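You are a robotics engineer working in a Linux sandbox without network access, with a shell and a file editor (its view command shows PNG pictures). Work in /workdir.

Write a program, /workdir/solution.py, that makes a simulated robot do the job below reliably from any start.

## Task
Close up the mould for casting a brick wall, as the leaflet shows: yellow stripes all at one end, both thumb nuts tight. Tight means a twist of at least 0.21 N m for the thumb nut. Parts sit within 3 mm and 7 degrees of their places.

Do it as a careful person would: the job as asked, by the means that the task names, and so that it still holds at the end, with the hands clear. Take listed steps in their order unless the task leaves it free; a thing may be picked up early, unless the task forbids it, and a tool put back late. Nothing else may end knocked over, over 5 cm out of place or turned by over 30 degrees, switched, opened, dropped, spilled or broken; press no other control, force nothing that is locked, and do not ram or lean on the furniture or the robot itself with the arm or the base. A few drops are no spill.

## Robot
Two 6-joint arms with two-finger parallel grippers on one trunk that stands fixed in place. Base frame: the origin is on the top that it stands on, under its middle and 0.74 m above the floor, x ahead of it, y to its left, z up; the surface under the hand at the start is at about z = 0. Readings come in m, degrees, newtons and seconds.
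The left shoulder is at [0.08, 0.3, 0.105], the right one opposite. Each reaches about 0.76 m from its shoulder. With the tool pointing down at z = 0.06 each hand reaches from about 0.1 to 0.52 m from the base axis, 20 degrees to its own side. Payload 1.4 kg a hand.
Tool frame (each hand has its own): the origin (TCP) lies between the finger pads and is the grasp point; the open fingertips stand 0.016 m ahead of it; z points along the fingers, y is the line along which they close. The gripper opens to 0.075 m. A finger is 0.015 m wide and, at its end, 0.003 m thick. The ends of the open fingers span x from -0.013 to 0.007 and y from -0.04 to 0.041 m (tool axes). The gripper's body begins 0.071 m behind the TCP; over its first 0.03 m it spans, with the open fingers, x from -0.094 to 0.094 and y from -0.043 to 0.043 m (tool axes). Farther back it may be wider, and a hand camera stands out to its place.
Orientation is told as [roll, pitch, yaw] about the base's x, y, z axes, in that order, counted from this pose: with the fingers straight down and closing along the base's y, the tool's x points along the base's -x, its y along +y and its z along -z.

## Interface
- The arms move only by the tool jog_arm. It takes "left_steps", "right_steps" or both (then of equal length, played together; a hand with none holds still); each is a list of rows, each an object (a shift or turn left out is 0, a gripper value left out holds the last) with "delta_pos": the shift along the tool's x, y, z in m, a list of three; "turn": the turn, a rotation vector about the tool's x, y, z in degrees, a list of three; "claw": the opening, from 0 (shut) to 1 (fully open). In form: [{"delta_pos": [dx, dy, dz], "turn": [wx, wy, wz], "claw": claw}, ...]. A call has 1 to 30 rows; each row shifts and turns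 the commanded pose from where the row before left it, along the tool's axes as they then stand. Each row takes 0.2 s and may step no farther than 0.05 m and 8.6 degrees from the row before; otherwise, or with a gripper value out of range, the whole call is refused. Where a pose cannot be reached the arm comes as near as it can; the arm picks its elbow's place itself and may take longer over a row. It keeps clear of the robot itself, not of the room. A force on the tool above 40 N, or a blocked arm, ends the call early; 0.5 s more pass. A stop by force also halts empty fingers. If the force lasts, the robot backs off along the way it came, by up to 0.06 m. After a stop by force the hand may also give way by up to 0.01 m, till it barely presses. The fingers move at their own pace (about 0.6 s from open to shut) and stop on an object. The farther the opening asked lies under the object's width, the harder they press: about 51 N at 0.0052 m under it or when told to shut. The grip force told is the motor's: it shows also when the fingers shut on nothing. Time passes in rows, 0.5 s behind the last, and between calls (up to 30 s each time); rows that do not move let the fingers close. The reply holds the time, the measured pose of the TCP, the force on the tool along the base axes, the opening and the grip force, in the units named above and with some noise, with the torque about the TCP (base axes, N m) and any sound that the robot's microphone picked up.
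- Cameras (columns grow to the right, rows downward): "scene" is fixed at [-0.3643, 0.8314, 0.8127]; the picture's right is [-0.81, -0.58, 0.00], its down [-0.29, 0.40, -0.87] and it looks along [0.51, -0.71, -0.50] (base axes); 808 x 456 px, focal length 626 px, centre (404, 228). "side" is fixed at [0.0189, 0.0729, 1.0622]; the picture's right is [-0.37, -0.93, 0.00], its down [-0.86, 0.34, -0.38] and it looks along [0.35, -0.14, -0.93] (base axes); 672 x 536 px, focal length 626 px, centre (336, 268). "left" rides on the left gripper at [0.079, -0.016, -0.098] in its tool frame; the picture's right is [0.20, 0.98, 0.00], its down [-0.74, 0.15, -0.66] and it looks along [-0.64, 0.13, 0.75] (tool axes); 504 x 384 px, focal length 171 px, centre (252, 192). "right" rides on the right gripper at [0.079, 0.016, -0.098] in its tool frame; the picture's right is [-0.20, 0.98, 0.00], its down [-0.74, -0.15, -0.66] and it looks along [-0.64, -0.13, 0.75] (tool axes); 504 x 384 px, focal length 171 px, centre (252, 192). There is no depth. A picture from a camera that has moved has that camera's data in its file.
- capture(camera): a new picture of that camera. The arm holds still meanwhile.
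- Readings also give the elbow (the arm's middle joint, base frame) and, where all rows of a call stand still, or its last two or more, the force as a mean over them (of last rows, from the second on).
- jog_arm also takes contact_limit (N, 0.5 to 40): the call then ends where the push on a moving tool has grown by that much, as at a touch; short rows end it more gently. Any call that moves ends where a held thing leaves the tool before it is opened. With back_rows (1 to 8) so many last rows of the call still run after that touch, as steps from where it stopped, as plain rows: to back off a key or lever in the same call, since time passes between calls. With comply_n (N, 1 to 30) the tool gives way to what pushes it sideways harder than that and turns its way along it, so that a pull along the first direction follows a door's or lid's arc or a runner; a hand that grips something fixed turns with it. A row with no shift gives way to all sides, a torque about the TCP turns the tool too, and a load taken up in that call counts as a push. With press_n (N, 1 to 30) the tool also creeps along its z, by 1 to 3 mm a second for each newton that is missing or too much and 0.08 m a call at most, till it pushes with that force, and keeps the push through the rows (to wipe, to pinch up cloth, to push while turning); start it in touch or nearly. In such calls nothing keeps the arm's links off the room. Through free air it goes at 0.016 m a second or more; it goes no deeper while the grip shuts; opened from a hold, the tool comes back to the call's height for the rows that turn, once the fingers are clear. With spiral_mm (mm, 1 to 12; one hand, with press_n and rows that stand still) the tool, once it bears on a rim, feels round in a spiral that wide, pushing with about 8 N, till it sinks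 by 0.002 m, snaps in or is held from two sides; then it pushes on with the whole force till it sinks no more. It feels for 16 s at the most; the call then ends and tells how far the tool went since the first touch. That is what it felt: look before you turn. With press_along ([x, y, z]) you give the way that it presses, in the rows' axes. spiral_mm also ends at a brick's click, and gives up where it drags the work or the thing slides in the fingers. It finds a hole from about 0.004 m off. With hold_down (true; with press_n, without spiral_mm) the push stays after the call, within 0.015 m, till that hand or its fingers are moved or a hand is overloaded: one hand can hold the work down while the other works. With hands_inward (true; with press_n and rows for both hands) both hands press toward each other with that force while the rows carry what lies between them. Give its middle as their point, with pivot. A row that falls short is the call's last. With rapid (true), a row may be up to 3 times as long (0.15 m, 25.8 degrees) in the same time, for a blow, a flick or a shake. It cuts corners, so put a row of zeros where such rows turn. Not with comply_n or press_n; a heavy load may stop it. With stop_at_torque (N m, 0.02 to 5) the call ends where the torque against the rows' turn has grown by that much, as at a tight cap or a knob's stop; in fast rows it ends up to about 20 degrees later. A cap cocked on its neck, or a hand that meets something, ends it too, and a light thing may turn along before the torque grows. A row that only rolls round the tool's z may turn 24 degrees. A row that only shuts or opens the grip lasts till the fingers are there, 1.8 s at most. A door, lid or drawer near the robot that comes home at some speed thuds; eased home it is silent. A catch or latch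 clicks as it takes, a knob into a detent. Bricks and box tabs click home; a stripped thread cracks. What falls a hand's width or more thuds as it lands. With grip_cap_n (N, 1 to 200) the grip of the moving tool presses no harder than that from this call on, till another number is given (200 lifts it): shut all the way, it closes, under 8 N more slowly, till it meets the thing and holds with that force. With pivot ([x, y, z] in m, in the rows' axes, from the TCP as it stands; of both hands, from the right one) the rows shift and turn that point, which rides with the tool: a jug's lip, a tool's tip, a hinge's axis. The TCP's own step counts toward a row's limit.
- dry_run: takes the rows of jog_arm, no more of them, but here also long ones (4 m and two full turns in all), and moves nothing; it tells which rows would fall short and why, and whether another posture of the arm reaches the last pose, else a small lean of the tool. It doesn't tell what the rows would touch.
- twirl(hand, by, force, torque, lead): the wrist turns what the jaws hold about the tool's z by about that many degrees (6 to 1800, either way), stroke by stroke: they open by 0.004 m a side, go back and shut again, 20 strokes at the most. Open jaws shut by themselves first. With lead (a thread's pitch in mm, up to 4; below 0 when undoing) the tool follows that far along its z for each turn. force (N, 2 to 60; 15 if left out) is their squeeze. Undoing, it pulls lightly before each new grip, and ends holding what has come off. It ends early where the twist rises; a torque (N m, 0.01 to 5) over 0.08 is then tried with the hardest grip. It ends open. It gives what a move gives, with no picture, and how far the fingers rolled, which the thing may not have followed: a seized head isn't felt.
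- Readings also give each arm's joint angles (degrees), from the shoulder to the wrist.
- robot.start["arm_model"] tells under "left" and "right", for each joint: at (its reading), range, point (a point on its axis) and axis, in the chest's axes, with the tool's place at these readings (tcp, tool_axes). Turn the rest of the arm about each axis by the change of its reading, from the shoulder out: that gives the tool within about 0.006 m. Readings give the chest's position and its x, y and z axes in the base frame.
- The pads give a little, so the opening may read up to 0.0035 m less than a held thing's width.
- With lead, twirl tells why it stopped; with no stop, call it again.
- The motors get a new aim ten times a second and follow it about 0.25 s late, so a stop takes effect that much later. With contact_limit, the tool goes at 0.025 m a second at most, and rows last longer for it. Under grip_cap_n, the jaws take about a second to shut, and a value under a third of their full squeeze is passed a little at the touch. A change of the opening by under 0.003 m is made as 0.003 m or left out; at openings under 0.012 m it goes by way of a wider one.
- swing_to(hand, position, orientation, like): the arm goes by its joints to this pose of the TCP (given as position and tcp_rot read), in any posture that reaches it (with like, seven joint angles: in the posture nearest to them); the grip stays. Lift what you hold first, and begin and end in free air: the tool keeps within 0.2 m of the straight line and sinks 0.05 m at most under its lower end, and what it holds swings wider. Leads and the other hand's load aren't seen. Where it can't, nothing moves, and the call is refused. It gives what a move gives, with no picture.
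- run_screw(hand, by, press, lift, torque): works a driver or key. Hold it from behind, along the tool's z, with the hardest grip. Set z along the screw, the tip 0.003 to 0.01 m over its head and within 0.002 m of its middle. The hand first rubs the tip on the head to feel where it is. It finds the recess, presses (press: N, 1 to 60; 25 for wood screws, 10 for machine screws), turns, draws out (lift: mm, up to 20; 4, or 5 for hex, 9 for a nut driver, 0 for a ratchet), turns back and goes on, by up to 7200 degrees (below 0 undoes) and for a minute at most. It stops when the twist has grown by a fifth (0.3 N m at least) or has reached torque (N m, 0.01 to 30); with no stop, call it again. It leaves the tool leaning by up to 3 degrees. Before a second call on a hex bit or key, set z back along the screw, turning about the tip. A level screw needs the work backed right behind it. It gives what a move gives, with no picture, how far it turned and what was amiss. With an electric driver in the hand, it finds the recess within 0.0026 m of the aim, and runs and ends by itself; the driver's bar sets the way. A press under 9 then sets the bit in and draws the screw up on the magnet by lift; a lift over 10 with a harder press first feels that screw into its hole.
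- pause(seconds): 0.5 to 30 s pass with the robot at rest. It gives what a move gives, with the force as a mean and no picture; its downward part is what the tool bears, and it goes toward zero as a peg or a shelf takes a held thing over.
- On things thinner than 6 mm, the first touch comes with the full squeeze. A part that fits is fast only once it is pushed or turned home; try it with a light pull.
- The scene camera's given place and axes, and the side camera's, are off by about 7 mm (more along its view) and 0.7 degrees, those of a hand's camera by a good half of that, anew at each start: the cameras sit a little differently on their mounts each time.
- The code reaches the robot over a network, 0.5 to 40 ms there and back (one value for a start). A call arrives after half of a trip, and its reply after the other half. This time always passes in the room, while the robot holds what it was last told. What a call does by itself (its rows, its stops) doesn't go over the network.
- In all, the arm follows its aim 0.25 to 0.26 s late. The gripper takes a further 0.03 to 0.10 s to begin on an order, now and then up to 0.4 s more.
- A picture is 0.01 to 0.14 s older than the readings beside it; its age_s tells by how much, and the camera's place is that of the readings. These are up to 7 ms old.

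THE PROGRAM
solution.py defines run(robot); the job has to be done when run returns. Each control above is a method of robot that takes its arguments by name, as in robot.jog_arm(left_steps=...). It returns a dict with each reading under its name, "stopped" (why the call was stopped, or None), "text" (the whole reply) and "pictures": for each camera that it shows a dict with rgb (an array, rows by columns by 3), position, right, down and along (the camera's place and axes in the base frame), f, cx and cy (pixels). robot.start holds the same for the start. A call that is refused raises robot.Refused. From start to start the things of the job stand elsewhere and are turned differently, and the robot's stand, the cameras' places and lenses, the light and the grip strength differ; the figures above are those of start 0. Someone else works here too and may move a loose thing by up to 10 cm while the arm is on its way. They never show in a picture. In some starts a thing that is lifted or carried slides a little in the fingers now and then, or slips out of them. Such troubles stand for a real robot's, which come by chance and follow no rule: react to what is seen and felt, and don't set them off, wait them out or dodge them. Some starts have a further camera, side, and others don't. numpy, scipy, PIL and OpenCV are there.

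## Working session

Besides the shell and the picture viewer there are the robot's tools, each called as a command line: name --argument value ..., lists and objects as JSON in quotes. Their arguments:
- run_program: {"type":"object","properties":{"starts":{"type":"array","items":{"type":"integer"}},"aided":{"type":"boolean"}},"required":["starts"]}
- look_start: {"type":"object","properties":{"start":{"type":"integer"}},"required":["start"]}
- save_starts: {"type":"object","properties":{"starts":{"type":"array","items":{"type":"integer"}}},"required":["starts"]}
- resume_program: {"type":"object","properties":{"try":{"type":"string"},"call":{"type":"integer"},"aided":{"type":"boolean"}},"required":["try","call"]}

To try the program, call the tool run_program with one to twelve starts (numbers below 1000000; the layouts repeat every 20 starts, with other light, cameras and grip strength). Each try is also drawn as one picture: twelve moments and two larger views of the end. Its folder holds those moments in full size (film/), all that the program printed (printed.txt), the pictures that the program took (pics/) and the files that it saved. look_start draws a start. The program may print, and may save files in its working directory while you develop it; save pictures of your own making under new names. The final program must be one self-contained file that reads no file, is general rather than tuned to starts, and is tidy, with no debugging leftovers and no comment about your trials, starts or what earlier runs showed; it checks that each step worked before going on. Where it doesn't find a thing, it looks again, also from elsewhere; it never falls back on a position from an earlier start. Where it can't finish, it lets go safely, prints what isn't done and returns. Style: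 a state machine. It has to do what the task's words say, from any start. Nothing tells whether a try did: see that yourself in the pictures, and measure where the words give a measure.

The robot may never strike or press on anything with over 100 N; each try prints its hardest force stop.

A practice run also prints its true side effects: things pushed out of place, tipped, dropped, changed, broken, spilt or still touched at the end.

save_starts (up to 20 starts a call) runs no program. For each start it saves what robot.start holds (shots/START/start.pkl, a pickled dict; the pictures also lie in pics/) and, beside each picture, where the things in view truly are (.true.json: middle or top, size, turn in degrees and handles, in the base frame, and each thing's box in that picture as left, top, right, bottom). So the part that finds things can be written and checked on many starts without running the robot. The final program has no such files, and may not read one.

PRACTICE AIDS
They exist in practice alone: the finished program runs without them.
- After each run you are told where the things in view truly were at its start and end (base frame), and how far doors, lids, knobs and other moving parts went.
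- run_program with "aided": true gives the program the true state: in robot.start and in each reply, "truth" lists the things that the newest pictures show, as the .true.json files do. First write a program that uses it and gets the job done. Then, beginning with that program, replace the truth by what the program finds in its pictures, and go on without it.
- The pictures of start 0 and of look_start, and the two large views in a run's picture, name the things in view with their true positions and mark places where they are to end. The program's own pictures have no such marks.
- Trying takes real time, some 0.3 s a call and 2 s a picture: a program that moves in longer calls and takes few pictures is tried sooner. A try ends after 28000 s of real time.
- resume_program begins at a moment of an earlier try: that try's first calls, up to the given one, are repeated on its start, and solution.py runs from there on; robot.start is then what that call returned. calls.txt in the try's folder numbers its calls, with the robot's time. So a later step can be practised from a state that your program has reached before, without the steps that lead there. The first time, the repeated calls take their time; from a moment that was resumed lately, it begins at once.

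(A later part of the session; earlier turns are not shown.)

```bash
cd /workdir && cat src/f_*.py src/g_*.py
```

```text
from e_planning import *


# ---------------------------------------------------------------------------
# Finding the parts: colour says roughly where, edges say exactly.
# ---------------------------------------------------------------------------

# Ranges of redness, blueness, lightness and lightness over the surroundings.
ANY = (-9, 9)
COLOURS = {"steel": ((-0.25, -0.03), (0.09, 0.27), (-0.4, 9), ANY),
           "pink": ((0.17, 0.7), (0.02, 0.35), (-1.0, 9), ANY),
           "blue": ((-9, -0.15), (0.23, 9), ANY, ANY),
           "wood": ((-0.02, 0.3), (-0.6, -0.11), (-0.15, 9), ANY),
           "yellow": ((-0.1, 0.2), (-9, -0.45), (-0.25, 9), ANY),
           "white": ((-0.22, 0.0), (0.02, 0.22), (0.15, 9), (0.1, 9)),
           "green": ((-9, -0.25), (-9, -0.1), ANY, ANY),
           "orange": ((0.33, 1.0), (-9, -0.33), ANY, ANY),
           "black": ((-0.15, 0.35), (-0.14, 0.25), (-9, -0.35), (-9, -0.25)),
           "brass": ((0.0, 0.42), (-9, -0.6), (-9, 0.1), ANY),
           "mint": ((-0.45, -0.17), (-0.17, 0.2), ANY, ANY),
           "red": ((0.7, 9), (-0.4, 9), ANY, ANY),
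           "paper": ((-0.2, 0.05), (0.0, 0.25), (0.2, 9), ANY)}
ON_TABLE = np.array([0.01, 0.01, 1e-5, 1e-4, 1e-4, 0.3])
ANYHOW = np.array([0.005, 0.005, 0.005, 0.15, 0.15, 0.15])


def coloured(view, colour, pixels):
    low, high = np.array(COLOURS[colour], np.float32).T
    tints = sample(view.tints, pixels) / np.float32(1000)
    return np.clip(np.minimum(tints - low, high - tints).min(-1) / 0.06 + 0.5, 0, 1)


def unhidden(view, points, things, margin=1.0 * MM):
    """Which points are in the picture, and behind neither the hand nor one of the things."""
    mask = sample(view.free, np.round(view.project(points)[0]))
    seen = mask > 0
    screens = [(thing.pose, thing.kind.screens, margin) for thing in things
               if (norm(thing.middle - points) < thing.kind.radius + 0.15).any()]
    if (mask == 2).any():
        screens.append((view.pose @ view.hand[0], view.hand[1], 1.2 * MM))
    for pose, solids, grown in screens:
        local = carry(inverse(pose), np.vstack([view.eye, points]))
        for solid in solids:
            seen &= ~solid.hides(local[0], local[1:], grown)
    return seen


def edges_facing(view, thing):
    """Points on the thing's edges that face the camera, and the edges' normals in the picture."""
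    edges, eye = thing.kind.edges, carry(inverse(thing.pose), [view.eye])[0]
    one, other = (((eye - edges[:, :3]) * edges[:, k:k + 3]).sum(1) > 0 for k in (6, 9))
    edges = edges[np.where(edges[:, 12] > 0, one != other, one | other)]
    for solid in thing.kind.screens:
        edges = edges[~solid.hides(eye, edges[:, :3], -0.3 * MM)]
    points = carry(thing.pose, edges[:, :3])
    along = view.project(points + edges[:, 3:6] @ thing.pose[:3, :3].T * MM)[0] - view.project(points)[0]
    return points, unit(along) @ [[0, 1], [-1, 0]], norm(along)


def seen_edges(view, thing, others):
    """The edge points that the picture shows, each with its normal and its worth for a fit."""
    points, normals, length = edges_facing(view, thing)
    seen = unhidden(view, points, [other for other in others if other is not thing])
    points, normals, length = points[seen], normals[seen], length[seen]
    pixels = view.project(points)[0]
    crowded = np.zeros(len(points), bool)
    a, b = cKDTree(pixels).query_pairs(3.0, output_type="ndarray").T
    side_by_side = (np.abs((normals[a] * normals[b]).sum(1)) > 0.9) & (norm(points[a] - points[b]) > 1.6 * MM)
    side_by_side &= np.abs(((pixels[a] - pixels[b]) * normals[a]).sum(1)) > 0.4 * norm(pixels[a] - pixels[b])
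    crowded[a[side_by_side]] = crowded[b[side_by_side]] = True
    return points, normals, np.minimum(length, 1) * np.where(crowded, 0.15, 1)


def steps_across(view, pixels, normals, reach):
    """Where the colour steps along each normal, and how surely each place is an edge of that direction."""
    offsets = np.arange(-reach, reach + 0.01, 0.5)
    gx, gy = (sample(part, pixels[:, None] + offsets[:, None] * normals[:, None]) for part in view.gradient)
    nx, ny = normals.T[..., None, None]
    across, along = norm(gx * nx + gy * ny), norm(gy * nx - gx * ny)[:, 1:-1]
    before, here, after = across[:, :-2], across[:, 1:-1], across[:, 2:]
    peak = (here >= before) & (here > after) & (here > 1.5 * along)
    places = offsets[1:-1] + 0.25 * (after - before) / np.maximum(2 * here - before - after, 1e-6)
    sure = peak * here ** 2 / (here ** 2 + 6.0 ** 2) * np.sqrt(here / (across.max(1, keepdims=True) + 1e-6))
    return np.where(peak, places, 99), sure


def fit(views, group, others, frame, doubt, scales=(2.5, 1.5, 1.0, 0.6, 0.5)):
    """Move a rigid group of things onto their edges in the pictures.

    doubt says how far it may shift and turn, in the given frame.
    Returns the share of the edges that were found, and how much edge should have shown.
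    """
    total, found, expected = np.zeros(6), 0, 0
    for round_, scale in enumerate(scales):
        if round_ % 3 == 0:
            sights = [(view, thing, carry(inverse(thing.pose), points), normals, worth)
                      for view in views for thing in group
                      for points, normals, worth in [seen_edges(view, thing, [*others, *group])] if len(points)]
        knowledge, pull, found, expected = np.diag(doubt ** -2), -total / doubt ** 2, 0, 0
        for view, thing, points, normals, worth in sights:
            points = carry(thing.pose, points)
            places, sure = steps_across(view, view.project(points)[0], normals, 2 * scale + 1)
            weight = sure * soft_weight(places, scale)
            best = np.arange(len(points)), weight.argmax(1)
            slope = view.slopes(points, normals) @ frame[:3, :3]
            slope = np.c_[slope, np.cross(carry(inverse(frame), points), slope)]
            weighted = slope.T * weight[best] * worth / 0.5 ** 2
            knowledge, pull = knowledge + weighted @ slope, pull + weighted @ places[best]
            found += (np.minimum(2 * sure * soft_weight(places, 1.5), 1).max(1) * worth).sum()
            expected += worth.sum()
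        step = np.linalg.solve(knowledge, pull) * (1.4 if round_ < len(scales) - 1 else 1)
        total += step
        for thing in group:
            thing.pose = frame @ motion(step) @ inverse(frame) @ thing.pose
    return found / (expected + 3), expected


def upper_points(kind):
    """Points well inside the thing's outline."""
    points = part_beads(kind)[:, :3]
    if kind.large:
        points = points[np.abs(points[:, 0]) < kind.size[0] / 2 - 0.018]
        return points[::len(points) // 40 + 1] * [1, 1, 0] + UP * kind.solids[0].high[0, 2]
    solid = kind.solids[0]
    return solid.middle + 0.65 * (solid.corners[::len(solid.low) // 4] - solid.middle)


def evidence(views, thing, others, shifts=np.zeros((1, 3))):
    """How well edges, colour and stripe agree with the thing at its pose and at shifted ones; each from 0 to 1."""
    kind = thing.kind
    patches = [(kind.colour, upper_points(kind))]
    if kind.stripe:
        patches.append(("yellow", spaced([kind.stripe, -0.02, 0], [kind.stripe, 0.02, 0], 0.005) + patches[0][1][0] * UP))
    sums, counts = np.zeros((3, len(shifts))), np.full((3, 1), 1e-6)
    for view in views:
        points, normals, length = edges_facing(view, thing)
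        seen = np.flatnonzero(unhidden(view, points, others))
        seen = seen[::len(seen) // 120 + 1]
        doubled = np.c_[normals[:, 0] ** 2 - normals[:, 1] ** 2, 2 * normals.prod(1)] * np.minimum(length, 1)[:, None]
        sums[0] += (sample(view.grain, view.project(points[seen] + shifts[:, None])[0]) * doubled[seen]).sum((1, 2))
        counts[0] += norm(doubled[seen]).sum() + 1
        for row, (colour, points) in enumerate(patches, 1):
            points = carry(thing.pose, points)
            points = points[unhidden(view, points, others)]
            sums[row] += coloured(view, colour, view.project(points + shifts[:, None])[0]).sum(1)
            counts[row] += len(points)
    return sums / counts


def merit(agreement):
    return agreement[0] + 0.3 * agreement[1] + 0.3 * agreement[2]


def nearest_views(views, spot, others, count):
    seeing = [view for view in views if unhidden(view, spot[None], others)[0]]
    return sorted(seeing, key=lambda view: norm(view.eye - spot) ** 1.5 / np.sqrt(view.eye[2]))[:count]


def search(views, kind, poses, others, reach):
    """The thing that best explains the pictures near one of the poses, and its merit."""
    shifts, trials = square_of_shifts(reach, max(reach / 5, 1.5 * MM)), []
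    for pose in poses:
        merits = merit(evidence(views[:4], Thing(kind, pose), others, shifts))
        trials.append((merits.max(), shift(*shifts[merits.argmax()]) @ pose))
    results = []
    for _, pose in sorted(trials, key=lambda trial: -trial[0])[:3]:
        thing = Thing(kind, pose)
        slide_to_edges(views, thing, others)
        results.append((merit(evidence(views, thing, others))[0] - 0.06 * (tilt_of(pose) > 0.1), thing))
    return max(results, key=lambda result: result[0])[::-1]


def slide_to_edges(views, thing, others):
    """Fit a thing that lies on the table, where it can only slide and spin."""
    return fit(views, [thing], others, shift(*thing.middle), ON_TABLE)


def tumble(views, thing, others, random):
    """The thing in the nearby pose, however tilted or raised, that best explains the pictures; and the share found."""
    kind = thing.kind
    rounds = (((20, 7, 100, 12), (9, 7, 120, 5), (4, 5, 100, 2)) if kind.large
              else ((18, 13, 10, 0), (5, 5, 600 if kind.period else 250, 120), (2.5, 5, 100, 12)))
    seeds = [shift(z=0.012) @ thing.pose]
    for reach, steps, count, spread in rounds:
        shifts, trials = cube_of_shifts(reach * MM, steps), []
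        spins = random.normal(0, spread * DEG, (count, 3)) * ([1.3, 1, 0.4] if kind.large else 1)
        for seed, spin in zip(itertools.cycle(seeds), spins):
            trial = Thing(kind, seed @ about(kind.middle, motion(np.r_[0, 0, 0, spin])))
            agreement = evidence(views, trial, others, shifts)
            merits = merit(agreement) + (reach > 10) * agreement[1] - (trial.foot[2] + shifts[:, 2] < -2.5 * MM)
            trials.append((merits.max(), shift(*shifts[merits.argmax()]) @ trial.pose))
        seeds = [pose for _, pose in sorted(trials, key=lambda trial: -trial[0])[:8]]
    results = []
    for pose in seeds:
        trial = Thing(kind, pose, askew=True)
        found, _ = fit(views, [trial], others, shift(*trial.middle), ANYHOW, (4, 3, 2.5, 1.5, 1.0, 0.7, 0.6, 0.5))
        results.append((found + merit(evidence(views, trial, others))[0], trial, found))
    return max(results, key=lambda result: result[0])[1:]


def ways_to_lie(kind):
    """The poses that a thing can come to rest in with its middle over the origin; upright first."""
    turns = [np.eye(4)]
    if kind.topples:
        slope = 0.0
        if kind.period == 0:
            rims = norm(kind.corners[:, :2]), kind.corners[:, 2]
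            angles = np.arange(0, 40) * DEG
            heights = [np.max(rims[0] * np.cos(a) - (rims[1] - 0.6 * kind.size[2]) * np.sin(a)) for a in angles]
            slope = angles[np.argmax(np.diff(heights) > 0)]
        turns += [turn(1, np.pi / 2 - slope)] + [turn(0, np.pi / 2)] * (kind.period == np.pi)
    if kind in (NUT, CUP, RISER):
        turns.append(turn(1, np.pi))
    return [shift(*-Thing(kind, way).foot) @ way for way in turns]


def poses_near(kind, spot, yaw):
    """Poses in which a thing may rest with its foot at the spot."""
    if kind.large:
        return flat(*spot[:2], yaw + np.array([-3, -1.5, 0, 1.5, 3]) * DEG, spot[2])
    poses = []
    for way in ways_to_lie(kind):
        span = (np.pi if kind.period else 2 * np.pi) if 0.1 < tilt_of(way) < 3 else kind.period
        poses += list(flat(*spot[:2], np.arange(0, span + 1e-3 * (span == 0), 15 * DEG), spot[2]) @ way)
    return poses


def floor_under(things, spots):
    """The height of the uppermost flat top at each spot."""
    floor = np.zeros(spots.shape[:-1])
    for thing in (thing for thing in things if thing.kind.large and thing.kind is not LEAFLET):
        local = carry(inverse(thing.pose), spots)[..., :2]
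        for solid in (solid for solid in thing.kind.screens if not solid.round):
            over = (np.abs(local - solid.middle[:2]) < solid.half[:2]).all(-1)
            floor = np.maximum(floor, over * (thing.pose[2, 3] + solid.high[0, 2]))
    return floor


def colour_map(views, colour, spots, raised, others):
    """How much of the pictures' weight says that each spot has this colour; raised spots lie on top of the others."""
    votes, weights = np.zeros(spots.shape[:2]), np.zeros(spots.shape[:2])
    for view in views:
        on_top, beside = (view.free * (1 - view.robot) for _ in range(2))
        for thing in others:
            for free in (beside,) if thing.kind.large else (beside, on_top):
                view.paint(free, carry(thing.pose, thing.kind.solids[0].corners), 0, 1)
        pixels, distance = view.project(spots)[0], norm(spots - view.eye)
        weight = (np.where(raised, sample(on_top, pixels), sample(beside, pixels)) == 1) * view.eye[2] * 0.2 ** 2 / distance ** 3
        votes += weight * coloured(view, colour, pixels)
        weights += weight
    return np.float32(votes / (weights + 0.03))


def footprint_filter(length, width, x, yaw, gap, radius):
    """Weights that favour a colour on an oblong and not round it."""
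    steps = np.arange(-round(radius / gap), round(radius / gap) + 1) * gap
    along = steps[:, None] * np.cos(yaw) + steps * np.sin(yaw) - x
    across = steps * np.cos(yaw) - steps[:, None] * np.sin(yaw)
    outside = np.maximum(np.abs(along) - length / 2, np.abs(across) - width / 2)
    inside, ring = outside < 0, (outside > 0.002) & (outside < 0.012)
    return np.float32(inside / inside.sum() - 0.8 * ring / ring.sum())


def likely_places(views, kind, others, span, floor):
    """Places for the foot and yaws where the colour suggests a thing of this kind, the likeliest first."""
    gap = 3 * MM if kind.large else 2 * MM
    x, y = (np.arange(low, high, gap) for low, high in span.T)
    feet = np.stack(np.broadcast_arrays(x[:, None], y, floor or 0.0), -1)
    raised = False
    if floor is None:
        feet[..., 2] = floor_under(others, feet)
        raised = feet[..., 2] > 0
    spots = feet + UP * (kind.solids[0].high[0, 2] if kind.large or kind is WINDOW else 0.6 * kind.size[2])
    body = colour_map(views, kind.colour, spots, raised, others)
    stripe = colour_map(views, "yellow", spots, raised, others) if kind.stripe else None
    yaws = np.arange(0, kind.period, 4 * DEG) if kind.large else [0]
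    length, width = kind.size[:2] if kind.large else [0.85 * kind.size[0]] * 2
    scores = []
    for yaw in yaws:
        shape = yaw, gap, kind.radius + 0.014
        scores.append(cv2.filter2D(body, -1, footprint_filter(length, width, 0, *shape), borderType=0))
        if kind.stripe:
            scores[-1] += 0.7 * cv2.filter2D(stripe, -1, footprint_filter(0.008, width, kind.stripe, *shape), borderType=0)
    best, which = np.max(scores, 0), np.argmax(scores, 0)
    while best.max() > 0.06:
        at = np.unravel_index(best.argmax(), best.shape)
        foot, yaw, score = feet[at].copy(), yaws[which[at]], best[at]
        if floor is None and kind.large:
            foot[2] = floor_under(others, carry(flat(*foot[:2], yaw), upper_points(kind))).max()
        best[norm((feet - foot)[..., :2]) < 0.018] = 0
        yield foot, yaw, score


def find(views, kind, others, count, span, floor=None):
    """The likeliest things of a kind besides the others, each with its merit.

    They rest on a floor of the given height or, if none is given, on whatever lies there.
    """
    results = []
    for foot, yaw, score in itertools.islice(likely_places(views, kind, others, span, floor), count):
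        close = nearest_views(views, foot + UP * kind.solids[0].high[0, 2], others, 7)
        if close:
            thing, worth = search(close, kind, poses_near(kind, foot, yaw), others, 0.0075)
            results.append((thing, worth + 0.3 * min(score, 0.5)))
    chosen = []
    for thing, worth in sorted(results, key=lambda result: -result[1]):
        if all(norm(thing.middle - other.middle) > 0.012 for other in [*others, *(other for other, _ in chosen)]):
            chosen.append((thing, worth))
    return chosen


def find_leaflet(views, others):
    """The leaflet stands along the far edge of the mat."""
    views = sorted(views, key=lambda view: -unhidden(view, carry(LEAFLET_PLACE, LEAFLET.edges[::10, :3]), []).sum())[:12]
    shifts, trials = square_of_shifts(0.03, 0.002) * [1, 1.6, 0], []
    for pose in LEAFLET_PLACE @ turn(2, np.arange(-5, 6) * DEG):
        edges = evidence(views, Thing(LEAFLET, pose), others, shifts)[0]
        trials.append((edges.max(), Thing(LEAFLET, shift(*shifts[edges.argmax()]) @ pose)))
    worth, leaflet = max(trials, key=lambda trial: trial[0])
    slide_to_edges(views, leaflet, others)
    return leaflet if worth > 0.3 else None
from f_finding import *


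# ---------------------------------------------------------------------------
# Choosing how to hold a part, so that it can be both taken and put down.
# ---------------------------------------------------------------------------

TIP_CORNERS = np.array([[x, 0, FINGERTIP] for x in FINGER[0, 1:3]])
TIP_COUNT = int((FINGER_BEADS[:, 2] > -0.015).sum())
TIP_FLOOR = 1.5 * MM
TAKING_GAP, LEAVING_GAP, BACK_OFF = 7 * MM, 3.5 * MM, 0.042


@dataclass
class Grasp:
    """The tool's pose in the part's frame, and the part's width between the fingers."""
    pose: np.ndarray
    width: float
    cost: float

    def opening(self, gap):
        return min(self.width + 2 * gap, FULL_OPENING)


def grasps_of(kind):
    large = kind.large
    covered = min(kind.size[2] - kind.grip, 0.014)
    azimuths = {np.pi: (0, np.pi / 2), 2 * np.pi: (0, np.pi)}.get(kind.period, (0,))
    leans = np.arange(-37.5, 38, 7.5) if large else np.arange(-82.5, 83, 7.5)
    grasps = []
    for azimuth, lean, along in itertools.product(azimuths, leans * DEG, (0, -0.02, 0.02, -0.04, 0.04)[:5 if large else 1]):
        pose = flat(along, 0, azimuth, kind.grip + covered / 2) @ turn(1, lean) @ POINT_DOWN
        pose = pose @ shift(MM, 0, covered / 2 - FINGERTIP)
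        pose[2, 3] += max(kind.grip - 3 * MM * (kind.grip > 0.01) - carry(pose, TIP_CORNERS)[:, 2].min(), 0)
        grasps.append(Grasp(pose, np.ptp(kind.corners @ pose[:3, 1]), (lean / 0.5) ** 2 + (along / 0.03) ** 2))
    return grasps


def alike(kind, pose):
    """The poses in which the thing looks just as it does in this one."""
    return pose @ turn(2, np.arange(0, 2 * np.pi - 1e-6, kind.period or 10 * DEG))


def above_floor(tools, opening, floor):
    """The tool poses, raised where the open fingertips would come too near the floor."""
    low = carry(tools, TIP_CORNERS)[..., 2].min(-1) - np.abs(tools[..., 2, 1]) * (opening / 2 + FINGER[0, 3])
    return shift(z=np.maximum(floor + TIP_FLOOR - low, 0)) @ tools


def backed_off(tools, distance=BACK_OFF):
    return shift(*np.moveaxis(unit(UP - tools[..., :3, 2]) * distance, -1, 0)) @ tools


def stance_costs(arm, stops, opening, obstacles):
    """How awkward it is for the hand to pass through each column of tool poses; inf where it cannot."""
    joints = arm.joints_at(stops)
    room = arm.room(joints).min(0)
    costs = np.full(len(room), np.inf)
    able = (room > 2.5 * DEG) & (np.abs(stops[0, :, 2, 1]) < 0.55)
    if able.any():
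        joints = joints[:, able]
        balls = arm.beads(joints, opening)
        tips = np.r_[:TIP_COUNT, len(FINGER_BEADS):len(FINGER_BEADS) + TIP_COUNT]
        at_tips = clearance(balls[..., tips, :] + [0, 0, 4 * MM, 0], obstacles, 6 * MM).min(0)
        elsewhere = arm_clearance(arm, joints, np.delete(balls, tips, -2), obstacles, 0.025).min(0)
        cost = (3 * (1 - at_tips / (6 * MM)) ** 2 + 4 * (1 - elsewhere / 0.025) ** 4
                + np.maximum(1 - room[able] / (15 * DEG), 0) ** 2 + 0.2 * (joints[0, :, 5] / 2) ** 2)
        costs[able] = np.where((at_tips > 1.5 * MM) & (elsewhere > 3 * MM), cost, np.inf)
    return costs


def best_stances(arm, grasps, thing, obstacles, gap, rise=None):
    """For each grasp the least cost of holding the thing where it is, and the tool's pose for that.

    With a rise the hand also has to come straight down from that height.
    """
    openings = np.round([grasp.opening(gap) for grasp in grasps], 4)
    tools = alike(thing.kind, thing.pose)[:, None] @ np.array([grasp.pose for grasp in grasps])
    tools = above_floor(tools, openings, thing.foot[2])
    costs, slant = np.full(tools.shape[:2], np.inf), np.abs(tools[..., 2, 1])
    for opening in np.unique(openings):
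        chosen = (slant < slant.min(0) + 0.08) & (openings == opening)
        stops = [backed_off(tools[chosen], distance) for distance in (0, BACK_OFF / 2, BACK_OFF)]
        if rise:
            stops += [shift(z=height) @ tools[chosen] for height in (rise / 2, rise)]
        costs[chosen] = in_batches(lambda some: stance_costs(arm, some.swapaxes(0, 1), opening, obstacles), np.stack(stops, 1), 60)
    costs += 10 * slant ** 2
    best = costs.argmin(0), np.arange(len(grasps))
    return costs[best], tools[best]
```

```bash
cd /workdir && cat src/h_*.py src/i_*.py
```

```text
from g_grasps import *


# ---------------------------------------------------------------------------
# The workplace: both arms, what is known to lie where, and looking round.
# ---------------------------------------------------------------------------

# Close to the shoulder, where nothing stands in the way: heading, lean, roll and side lean in degrees.
FIRST_LOOKS = ((0, 25, 0, 0), (-8, 30, 35, 0), (10, 15, -25, 10), (25, 30, -45, 0), (35, 20, 10, -10), (15, 38, 0, 0))


SEARCH_ORDER = (LOWER, UPPER, PLATE, RACK, BASE, CUP, DOOR, VENT, NUT, RISER, COLLAR, WINDOW)


def table_spots(span, gap):
    x, y = (spaced(low, high, gap) for low, high in span.T)
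    return np.stack(np.broadcast_arrays(x[:, None], y, 0), -1).reshape(-1, 3)


def span_round(spot, reach):
    return np.clip(spot[:2] + np.array([[-reach], [reach]]), *WORK_SPAN)


def sure_merit(kind):
    return 1.05 if kind.large and kind is not RACK else 0.8


class Workplace:
    def __init__(self, robot):
        self.left, self.right = self.arms = Arm(robot, "left"), Arm(robot, "right")
        self.home = self.right.reading
        self.random = np.random.default_rng(0)
        self.things = []
        self.views = []
        self.unknown = [ANY_PART, ANY_LEAFLET]

    @property
    def stand(self):
        """The place of the robot's base, from where the right hand truly was at the start."""
        arm = self.right
        hand = arm.frames(arm.true_joints(joints_for(arm.side, self.home), arm.errors))[-1]
        return shift(*(hand - self.home)[:2, 3])

    def other(self, arm):
        return self.left if arm is self.right else self.right

    def of_kind(self, kind):
        return [thing for thing in self.things if thing.kind is kind]

    def missing(self):
        return [kind for kind in SEARCH_ORDER if len(self.of_kind(kind)) < kind.count]

    def besides(self, *things):
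        return [thing for thing in self.things if thing not in things]

    def obstacles(self, arm, ignore=(), other_joints=None):
        other = self.other(arm)
        joints = other.joints if other_joints is None else other_joints
        doubt = 0.005 if other.calibrated else 0.03
        balls = other.beads(joints, other.width)[2 * len(FINGER_BEADS):]
        tip = other.frames(joints)[-1][:3, 3]
        found = [column(x, y, z - r - doubt, z + r + doubt, r + doubt) for x, y, z, r in [*balls[::2], [*tip, 0.05]]]
        found += [obstacle for thing in self.besides(*ignore) for obstacle in obstacles_of(thing)]
        return ROOM + self.unknown + robot_stand(self.stand, 0.012) + found

    def travel(self, arm, goal):
        """Move the arm to these joint angles by a free way; False if there is none."""
        way = free_way(arm, goal, self.obstacles(arm), self.random)
        if way is not None:
            arm.follow(way)
        return way is not None

    def look(self, arm):
        view, other = arm.look(), self.other(arm)
        view.add_robot(np.vstack([arm.beads(arm.joints, arm.width)[-LINK_COUNT:], moved_beads(self.stand, STAND_BEADS),
                                  other.beads(other.joints, other.width)[2 * len(FINGER_BEADS):]]))
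        if not arm.calibrated:
            self.views.append(view)
        return view

    def near_shoulder(self, arm, heading, out, height, *angles):
        spot = arm.shoulder * [1, 1, 0] + [out * np.cos(heading), out * np.sin(heading), height]
        return arm.joints_at(hand_poses(arm, spot, *angles))

    def rest_joints(self, arm):
        return self.near_shoulder(arm, (15 if arm is self.left else 0) * DEG, 0.18, 0.165, 10 * DEG)

    def rest(self, arm):
        goal = self.rest_joints(arm)
        if norm(arm.joints - goal) > 6 * DEG and not any(self.travel(arm, goal) for _ in range(3)):
            raise Trouble(f"the {arm.side} arm found no free way back")

    def find_mat(self):
        """Draw both hands in, then find where the robot stands by the mat."""
        arm = self.right
        for each in self.arms:
            each.follow([each.joints, self.rest_joints(each)])
            each.set_fingers(0.015)
        for out in (0.26, 0.29, 0.23):
            for heading, *angles in np.array(FIRST_LOOKS) * DEG:
                arm.follow([arm.joints, self.near_shoulder(arm, heading, out, 0.17, *angles)])
                self.look(arm)
                if arm.sightings:
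                    arm.calibrate()
            if len(arm.sightings) >= 4:
                return self.settle(arm)
        raise Trouble("the work mat was not found")

    def settle(self, arm):
        """Calibrate the arm and bring its pictures into line with the grid and the border of the mat."""
        arm.calibrate()
        views = [view for view in self.views if view.arm is arm]
        for view in views:
            view.pose = arm.camera_at(view.told, arm.errors)
        arm.stand = shift(*arm.errors[:2]) @ shift(*mat_offset(views)) @ arm.stand
        arm.errors[:2] = 0
        arm.sightings = []
        for view in views:
            arm.place(view)
        arm.calibrate()
        arm.mat_colour = np.median([view.mat_colour for view in views if view.mat_colour is not None], 0)
        for view in views:
            view.mat_colour = arm.mat_colour if view.mat_colour is None else view.mat_colour
        if not self.left.sightings:
            self.left.stand = self.stand

    def lookouts(self, arm, spots, keep_out):
        """Free postures, how much room each leaves, and how well each shows each spot."""
        postures, obstacles = high_poses(arm, 5000, self.random), self.obstacles(arm) + keep_out
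        room = in_batches(lambda some: arm_clearance(arm, some, arm.beads(some, arm.width, arm.held), obstacles), postures)
        postures, room = postures[room > 0.018], room[room > 0.018]
        return postures, room, np.minimum(in_batches(lambda some: sharpness(arm, some, spots), postures), 1.0) ** 2

    def survey(self, arm, count, span=WORK_SPAN, height=0.0, keep_out=ANY_PART, earlier=()):
        """Look over a part of the table from the postures that show most of what has been seen least."""
        self.rest(self.other(arm))
        spots, views = table_spots(span, np.ptp(span, axis=0).max() / 28) + UP * height, []
        seen = np.zeros(len(spots))
        for view in earlier:
            seen += view.shows(view.project(spots)[0]) * (view.focal * MM / norm(spots - view.eye)) ** 2 / 2
        postures, room, shown = self.lookouts(arm, spots, [keep_out])
        bearings = unit((arm.frames(postures)[-1] @ arm.mount)[:, :3, 3] - spots.mean(0))
        novelty = np.ones(len(postures))
        on_mat = ((spots[:, :2] > MAT_SPAN[0]) & (spots[:, :2] < MAT_SPAN[1])).all(1) * (not arm.calibrated)
        for number in range(count):
            gain = (1 - np.exp(-2 * shown)) @ (np.exp(-2 * seen) + on_mat * (0.03 if number > 4 else 0.3))
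            gain = gain * novelty / (1 + 0.25 * norm((postures - arm.joints) * JOINT_COST))
            gain *= room > (0.018 if len(arm.sightings) > 3 else 0.035)
            for best in np.argsort(-gain)[:8]:
                if gain[best] > 0 and self.travel(arm, postures[best]):
                    views.append(self.look(arm))
                    if arm.held:
                        views[-1].paint(views[-1].free, arm.load.corners, margin=6)
                    seen += shown[best]
                    novelty[norm(postures - postures[best]) < 30 * DEG] = 0
                    novelty *= np.minimum(0.1 + norm(bearings - bearings[best]) / (0.8 if count < 5 else 0.2), 1)
                    break
            if arm.sightings and not arm.calibrated:
                arm.calibrate()
        return views

    def close_views(self, thing, count, reach=0.012):
        """Pictures of a thing from several sides."""
        room = column(*thing.middle[:2], 0, thing.middle[2] + 0.025, thing.kind.radius + 0.01)
        for arm in self.arms_for(thing.middle):
            views = self.survey(arm, count, span_round(thing.middle, reach), thing.middle[2], room)
            if len(views) > 1:
                return views
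        raise Trouble(f"no camera can get a look at the {thing.kind.name}")

    def calibrate(self, arm, count):
        for more in (count, 4, 4, 4, 4):
            self.survey(arm, more, earlier=self.views)
            if len(arm.sightings) >= 7:
                break
        if len(arm.sightings) >= 4:
            arm.calibrated = True
            self.settle(arm)

    def arms_for(self, spot):
        """The arms that can be trusted, the handier for the spot first."""
        return sorted((arm for arm in self.arms if arm.calibrated),
                      key=lambda arm: norm(arm.shoulder - spot) + 0.1 * (arm is self.left))

    def identify(self, kind, views):
        """Add the things of this kind, as they were laid out; doubtful ones get a closer look first."""
        for thing, worth in find(views, kind, self.things, 2 + 2 * kind.count, WORK_SPAN, kind.rest)[:3]:
            if kind in self.missing() and worth > 0.45 and (worth > sure_merit(kind) or self.confirm(thing, False)):
                self.things.append(thing)

    def recover(self, kind, views, span, ruled_out):
        """Add missing things of this kind, however they have come to lie; ruled_out collects false leads."""
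        leads = [thing for thing, worth in find(views, kind, self.things, 7, span)
                 if worth > 0.3 and all(norm(thing.middle - spot) > 0.015 for spot in ruled_out)]
        for thing in leads[:3]:
            if kind in self.missing():
                ruled_out.append(thing.middle)
                if self.confirm(thing):
                    self.things.append(thing)

    def confirm(self, thing, may_be_askew=True):
        """Look at a thing closely and correct its pose; true if it is there."""
        kind, others = thing.kind, self.things
        views = self.close_views(thing, 3 + may_be_askew, 0.05 if kind.large else 0.012)
        before = Thing(kind, thing.pose)  # dbg
        best, _ = search(views, kind, [thing.pose, *poses_near(kind, thing.foot, yaw_of(thing.pose))], others, 0.006)
        found, _ = slide_to_edges(views, best, others)
        level = found, merit(evidence(views, best, others))[0]  # dbg
        if may_be_askew and found < 0.85:
            tumbled, share = tumble(views, best, others, self.random)
            if share > found + 0.08:
                best, found = tumbled, share
        thing.pose, thing.askew, worth = best.pose, best.askew, merit(evidence(views, best, others))[0]
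        keep(views, "confirm", before, others, thing)  # dbg
        print("  confirm", views[0].path[-7:-4], kind.name, thing.middle * 1000, "%.2f %.2f -> %.2f %.2f" % (*level, found, worth), thing.askew, round(tilt_of(thing.pose) / DEG), truth(self, thing))  # dbg
        return found > 0.45 + 0.1 * thing.askew and worth > (0.35 if kind is WINDOW else 0.75 * sure_merit(kind))

    def review(self, views, things):
        """Follow small shifts of the things, and return those that are plainly not where they were."""
        gone = []
        for thing in things:
            others, trial = self.besides(thing), Thing(thing.kind, thing.pose)
            close = [view for view in nearest_views(views, thing.middle, others, 3) if norm(view.eye - thing.middle) < 0.3]
            found, expected = slide_to_edges(close, trial, others)
            if found > 0.75 and len(close) > 1:
                thing.pose = trial.pose
            elif expected > 25 and found < (0.6 if thing.kind.large else 0.3):
                print("  gone", thing.kind.name, round(found, 2), round(expected), truth(self, thing))  # dbg
                gone.append(thing)
        return gone
from h_workplace import *


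# ---------------------------------------------------------------------------
# The steps of the leaflet, and planning one pick and place.
# ---------------------------------------------------------------------------

THREAD, PITCH = 7 * MM, 1.25 * MM


@dataclass(eq=False)
class Seat:
    """Where a part belongs on another, and how deep it sinks after meeting what guides it."""
    step: int
    kind: Kind
    on: Kind
    place: np.ndarray
    depth: float
    part: Thing = None
    troubles: int = 0

    @property
    def thread(self):
        """How much of that depth has to be screwed."""
        return THREAD if self.kind is NUT else 0.0


def leaflet_seats():
    rows = [(2, LOWER, BASE, (0, 0, 9), 3),
            (3, WINDOW, LOWER, (*WINDOWS[0], 5), 7), (3, VENT, LOWER, (*VENT_HOLE, 5), 7),
            (3, WINDOW, LOWER, (*WINDOWS[1], 5), 7), (3, DOOR, LOWER, (*DOORWAY, 5), 7),
            (4, UPPER, LOWER, (0, 0, 18), 12),
            (5, PLATE, BASE, (0, 0, 43), 37),
            *[(6, COLLAR, BASE, (x, 0, 53), 27) for x in STUDS],
            *[(7, NUT, BASE, (x, 0, 63), 17) for x in STUDS],
            *[(8, RISER, PLATE, (*at, 0.5), 9.5) for at in AIR_HOLES], (8, CUP, PLATE, (*GATE, 0.3), 9.7)]
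    return [Seat(step, kind, on, shift(*np.array(at) * MM), depth * MM) for step, kind, on, at, depth in rows]


@dataclass
class Move:
    """Which arm takes which part in which grasp, and where it puts it."""
    cost: float
    arm: Arm
    part: Thing
    grasp: Grasp
    taking: np.ndarray
    leaving: np.ndarray
    spot: np.ndarray = None
    gap: float = TAKING_GAP


def nearest_alike(kind, pose, wanted):
    """Of the poses in which the thing looks as it does in this one, the one least turned from the wanted one."""
    relative = inverse(pose) @ wanted
    yaw = np.arctan2(relative[1, 0] - relative[0, 1], relative[0, 0] + relative[1, 1])
    return pose @ turn(2, yaw - wrap(yaw, kind.period) if kind.period else yaw)


def hover_height(seat, pose):
    return max(seat.depth + 0.008, WAY_HEIGHT - pose[2, 3])


class Planner:
    """Plans how to bring one part to a pose: in one grasp, or by way of a free spot on the table.

    With some whim it prefers other grasps than last time.
    """

    def __init__(self, place, part, whim=0.0):
        self.place, self.part, self.grasps = place, part, grasps_of(part.kind)
        self.obstacles = {arm: place.obstacles(arm, [part], place.rest_joints(place.other(arm)))
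                          for arm in place.arms_for(part.middle)}
        for grasp in self.grasps:
            grasp.cost += whim * place.random.random()

    def stances(self, pose, gap=TAKING_GAP, rise=None):
        return {arm: best_stances(arm, self.grasps, Thing(self.part.kind, pose), obstacles, gap, rise)
                for arm, obstacles in self.obstacles.items()}

    def link(self, taking, leaving):
        moves = []
        for arm in self.obstacles:
            costs = taking[arm][0] + leaving[arm][0] + [grasp.cost for grasp in self.grasps]
            best = costs.argmin()
            moves.append(Move(costs[best] + 0.3 * (arm is self.place.left), arm, self.part, self.grasps[best],
                              taking[arm][1][best], leaving[arm][1][best]))
        return min(moves, key=lambda move: move.cost)

    def free_poses(self, count):
        """Poses for the part to rest in on the table, the roomiest and handiest first."""
        kind, random = self.part.kind, self.place.random
        ways = np.array([way for way in ways_to_lie(kind) if way[2, 2] > min(self.part.pose[2, 2], 0.9) - 0.5])
        spots = random.uniform(*WORK_SPAN + [[0.05], [-0.05]], (3000, 2))
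        poses = flat(*spots.T, random.uniform(-np.pi, np.pi, len(spots))) @ random.choice(ways, len(spots))
        balls, obstacles = part_beads(kind), self.obstacles[self.place.right]
        room = in_batches(lambda some: clearance(moved_beads(some, balls), obstacles, 0.04, -1), poses)
        reach = np.array([norm(poses[:, :3, 3] - arm.shoulder) for arm in self.place.arms])
        unhandy = np.maximum(np.abs(reach - 0.32) - 0.08, 0)
        unhandy = unhandy.sum(0) if norm(self.part.middle - self.place.right.shoulder) > 0.45 else unhandy[1]
        order = np.argsort(unhandy - 2 * room + 0.05 * random.random(len(room)))
        return poses[order[room[order] > 0.012][:count]]

    def plan(self, end, rise):
        """The move to make first, with the cost of the whole plan."""
        for gap in (TAKING_GAP, LEAVING_GAP):
            taking = self.stances(self.part.pose, gap)
            if any(costs.min() < 6 for costs, _ in taking.values()):
                break
        leaving = self.stances(end, LEAVING_GAP, rise)
        best = self.link(taking, leaving)
        can_be_taken = any(np.isfinite(costs).any() for costs, _ in taking.values())
        for tried, pose in enumerate(self.free_poses(40 * can_be_taken)):
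            if best.cost < 7 + 0.3 * tried:
                break
            there = self.stances(pose)
            first = self.link(taking, there)
            first.cost += self.link(there, leaving).cost + 3
            first.spot = pose
            best = min(best, first, key=lambda move: move.cost)
        best.gap = gap
        return best

    def lay_aside(self, move):
        """Change the move so that it ends on a free spot on the table."""
        for pose in self.free_poses(80):
            costs, tools = best_stances(move.arm, [move.grasp], Thing(self.part.kind, pose), self.obstacles[move.arm], TAKING_GAP)
            if costs[0] < 4:
                move.spot, move.leaving = pose, tools[0]
                return
        raise Trouble(f"there is no room to lay the {self.part.kind.name} aside")


NUT_OPENING = 0.046


@dataclass
class Stroke:
    """How a hand turns a nut: its pose in the nut's frame at the start, and how far it can turn from there."""
    arm: Arm
    start: np.ndarray
    sweep: float


def longest_stroke(place, nut):
    """The stroke that turns a nut farthest with an upright hand, or None."""
    gap, best, stroke = 5 * DEG, 0, None
    turns = turn(2, -np.arange(0, 4 * np.pi, gap))
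    for arm in place.arms_for(nut.middle):
        obstacles = place.obstacles(arm, [nut], place.rest_joints(place.other(arm)))
        for grasp in (grasp for grasp in grasps_of(NUT) if grasp.cost < 2):
            hands = turns @ grasp.pose
            able = stance_costs(arm, np.array([nut.pose @ hands, backed_off(nut.pose @ hands)]), NUT_OPENING, obstacles) < 2.5
            edges = np.flatnonzero(np.diff(np.r_[0, able, 0])).reshape(-1, 2)
            for first, after in edges:
                sweep = min((after - first - 1) * gap, 230 * DEG)
                if sweep / (1 + 3 * grasp.cost) > best:
                    best, stroke = sweep / (1 + 3 * grasp.cost), Stroke(arm, hands[first], sweep)
    return stroke
```

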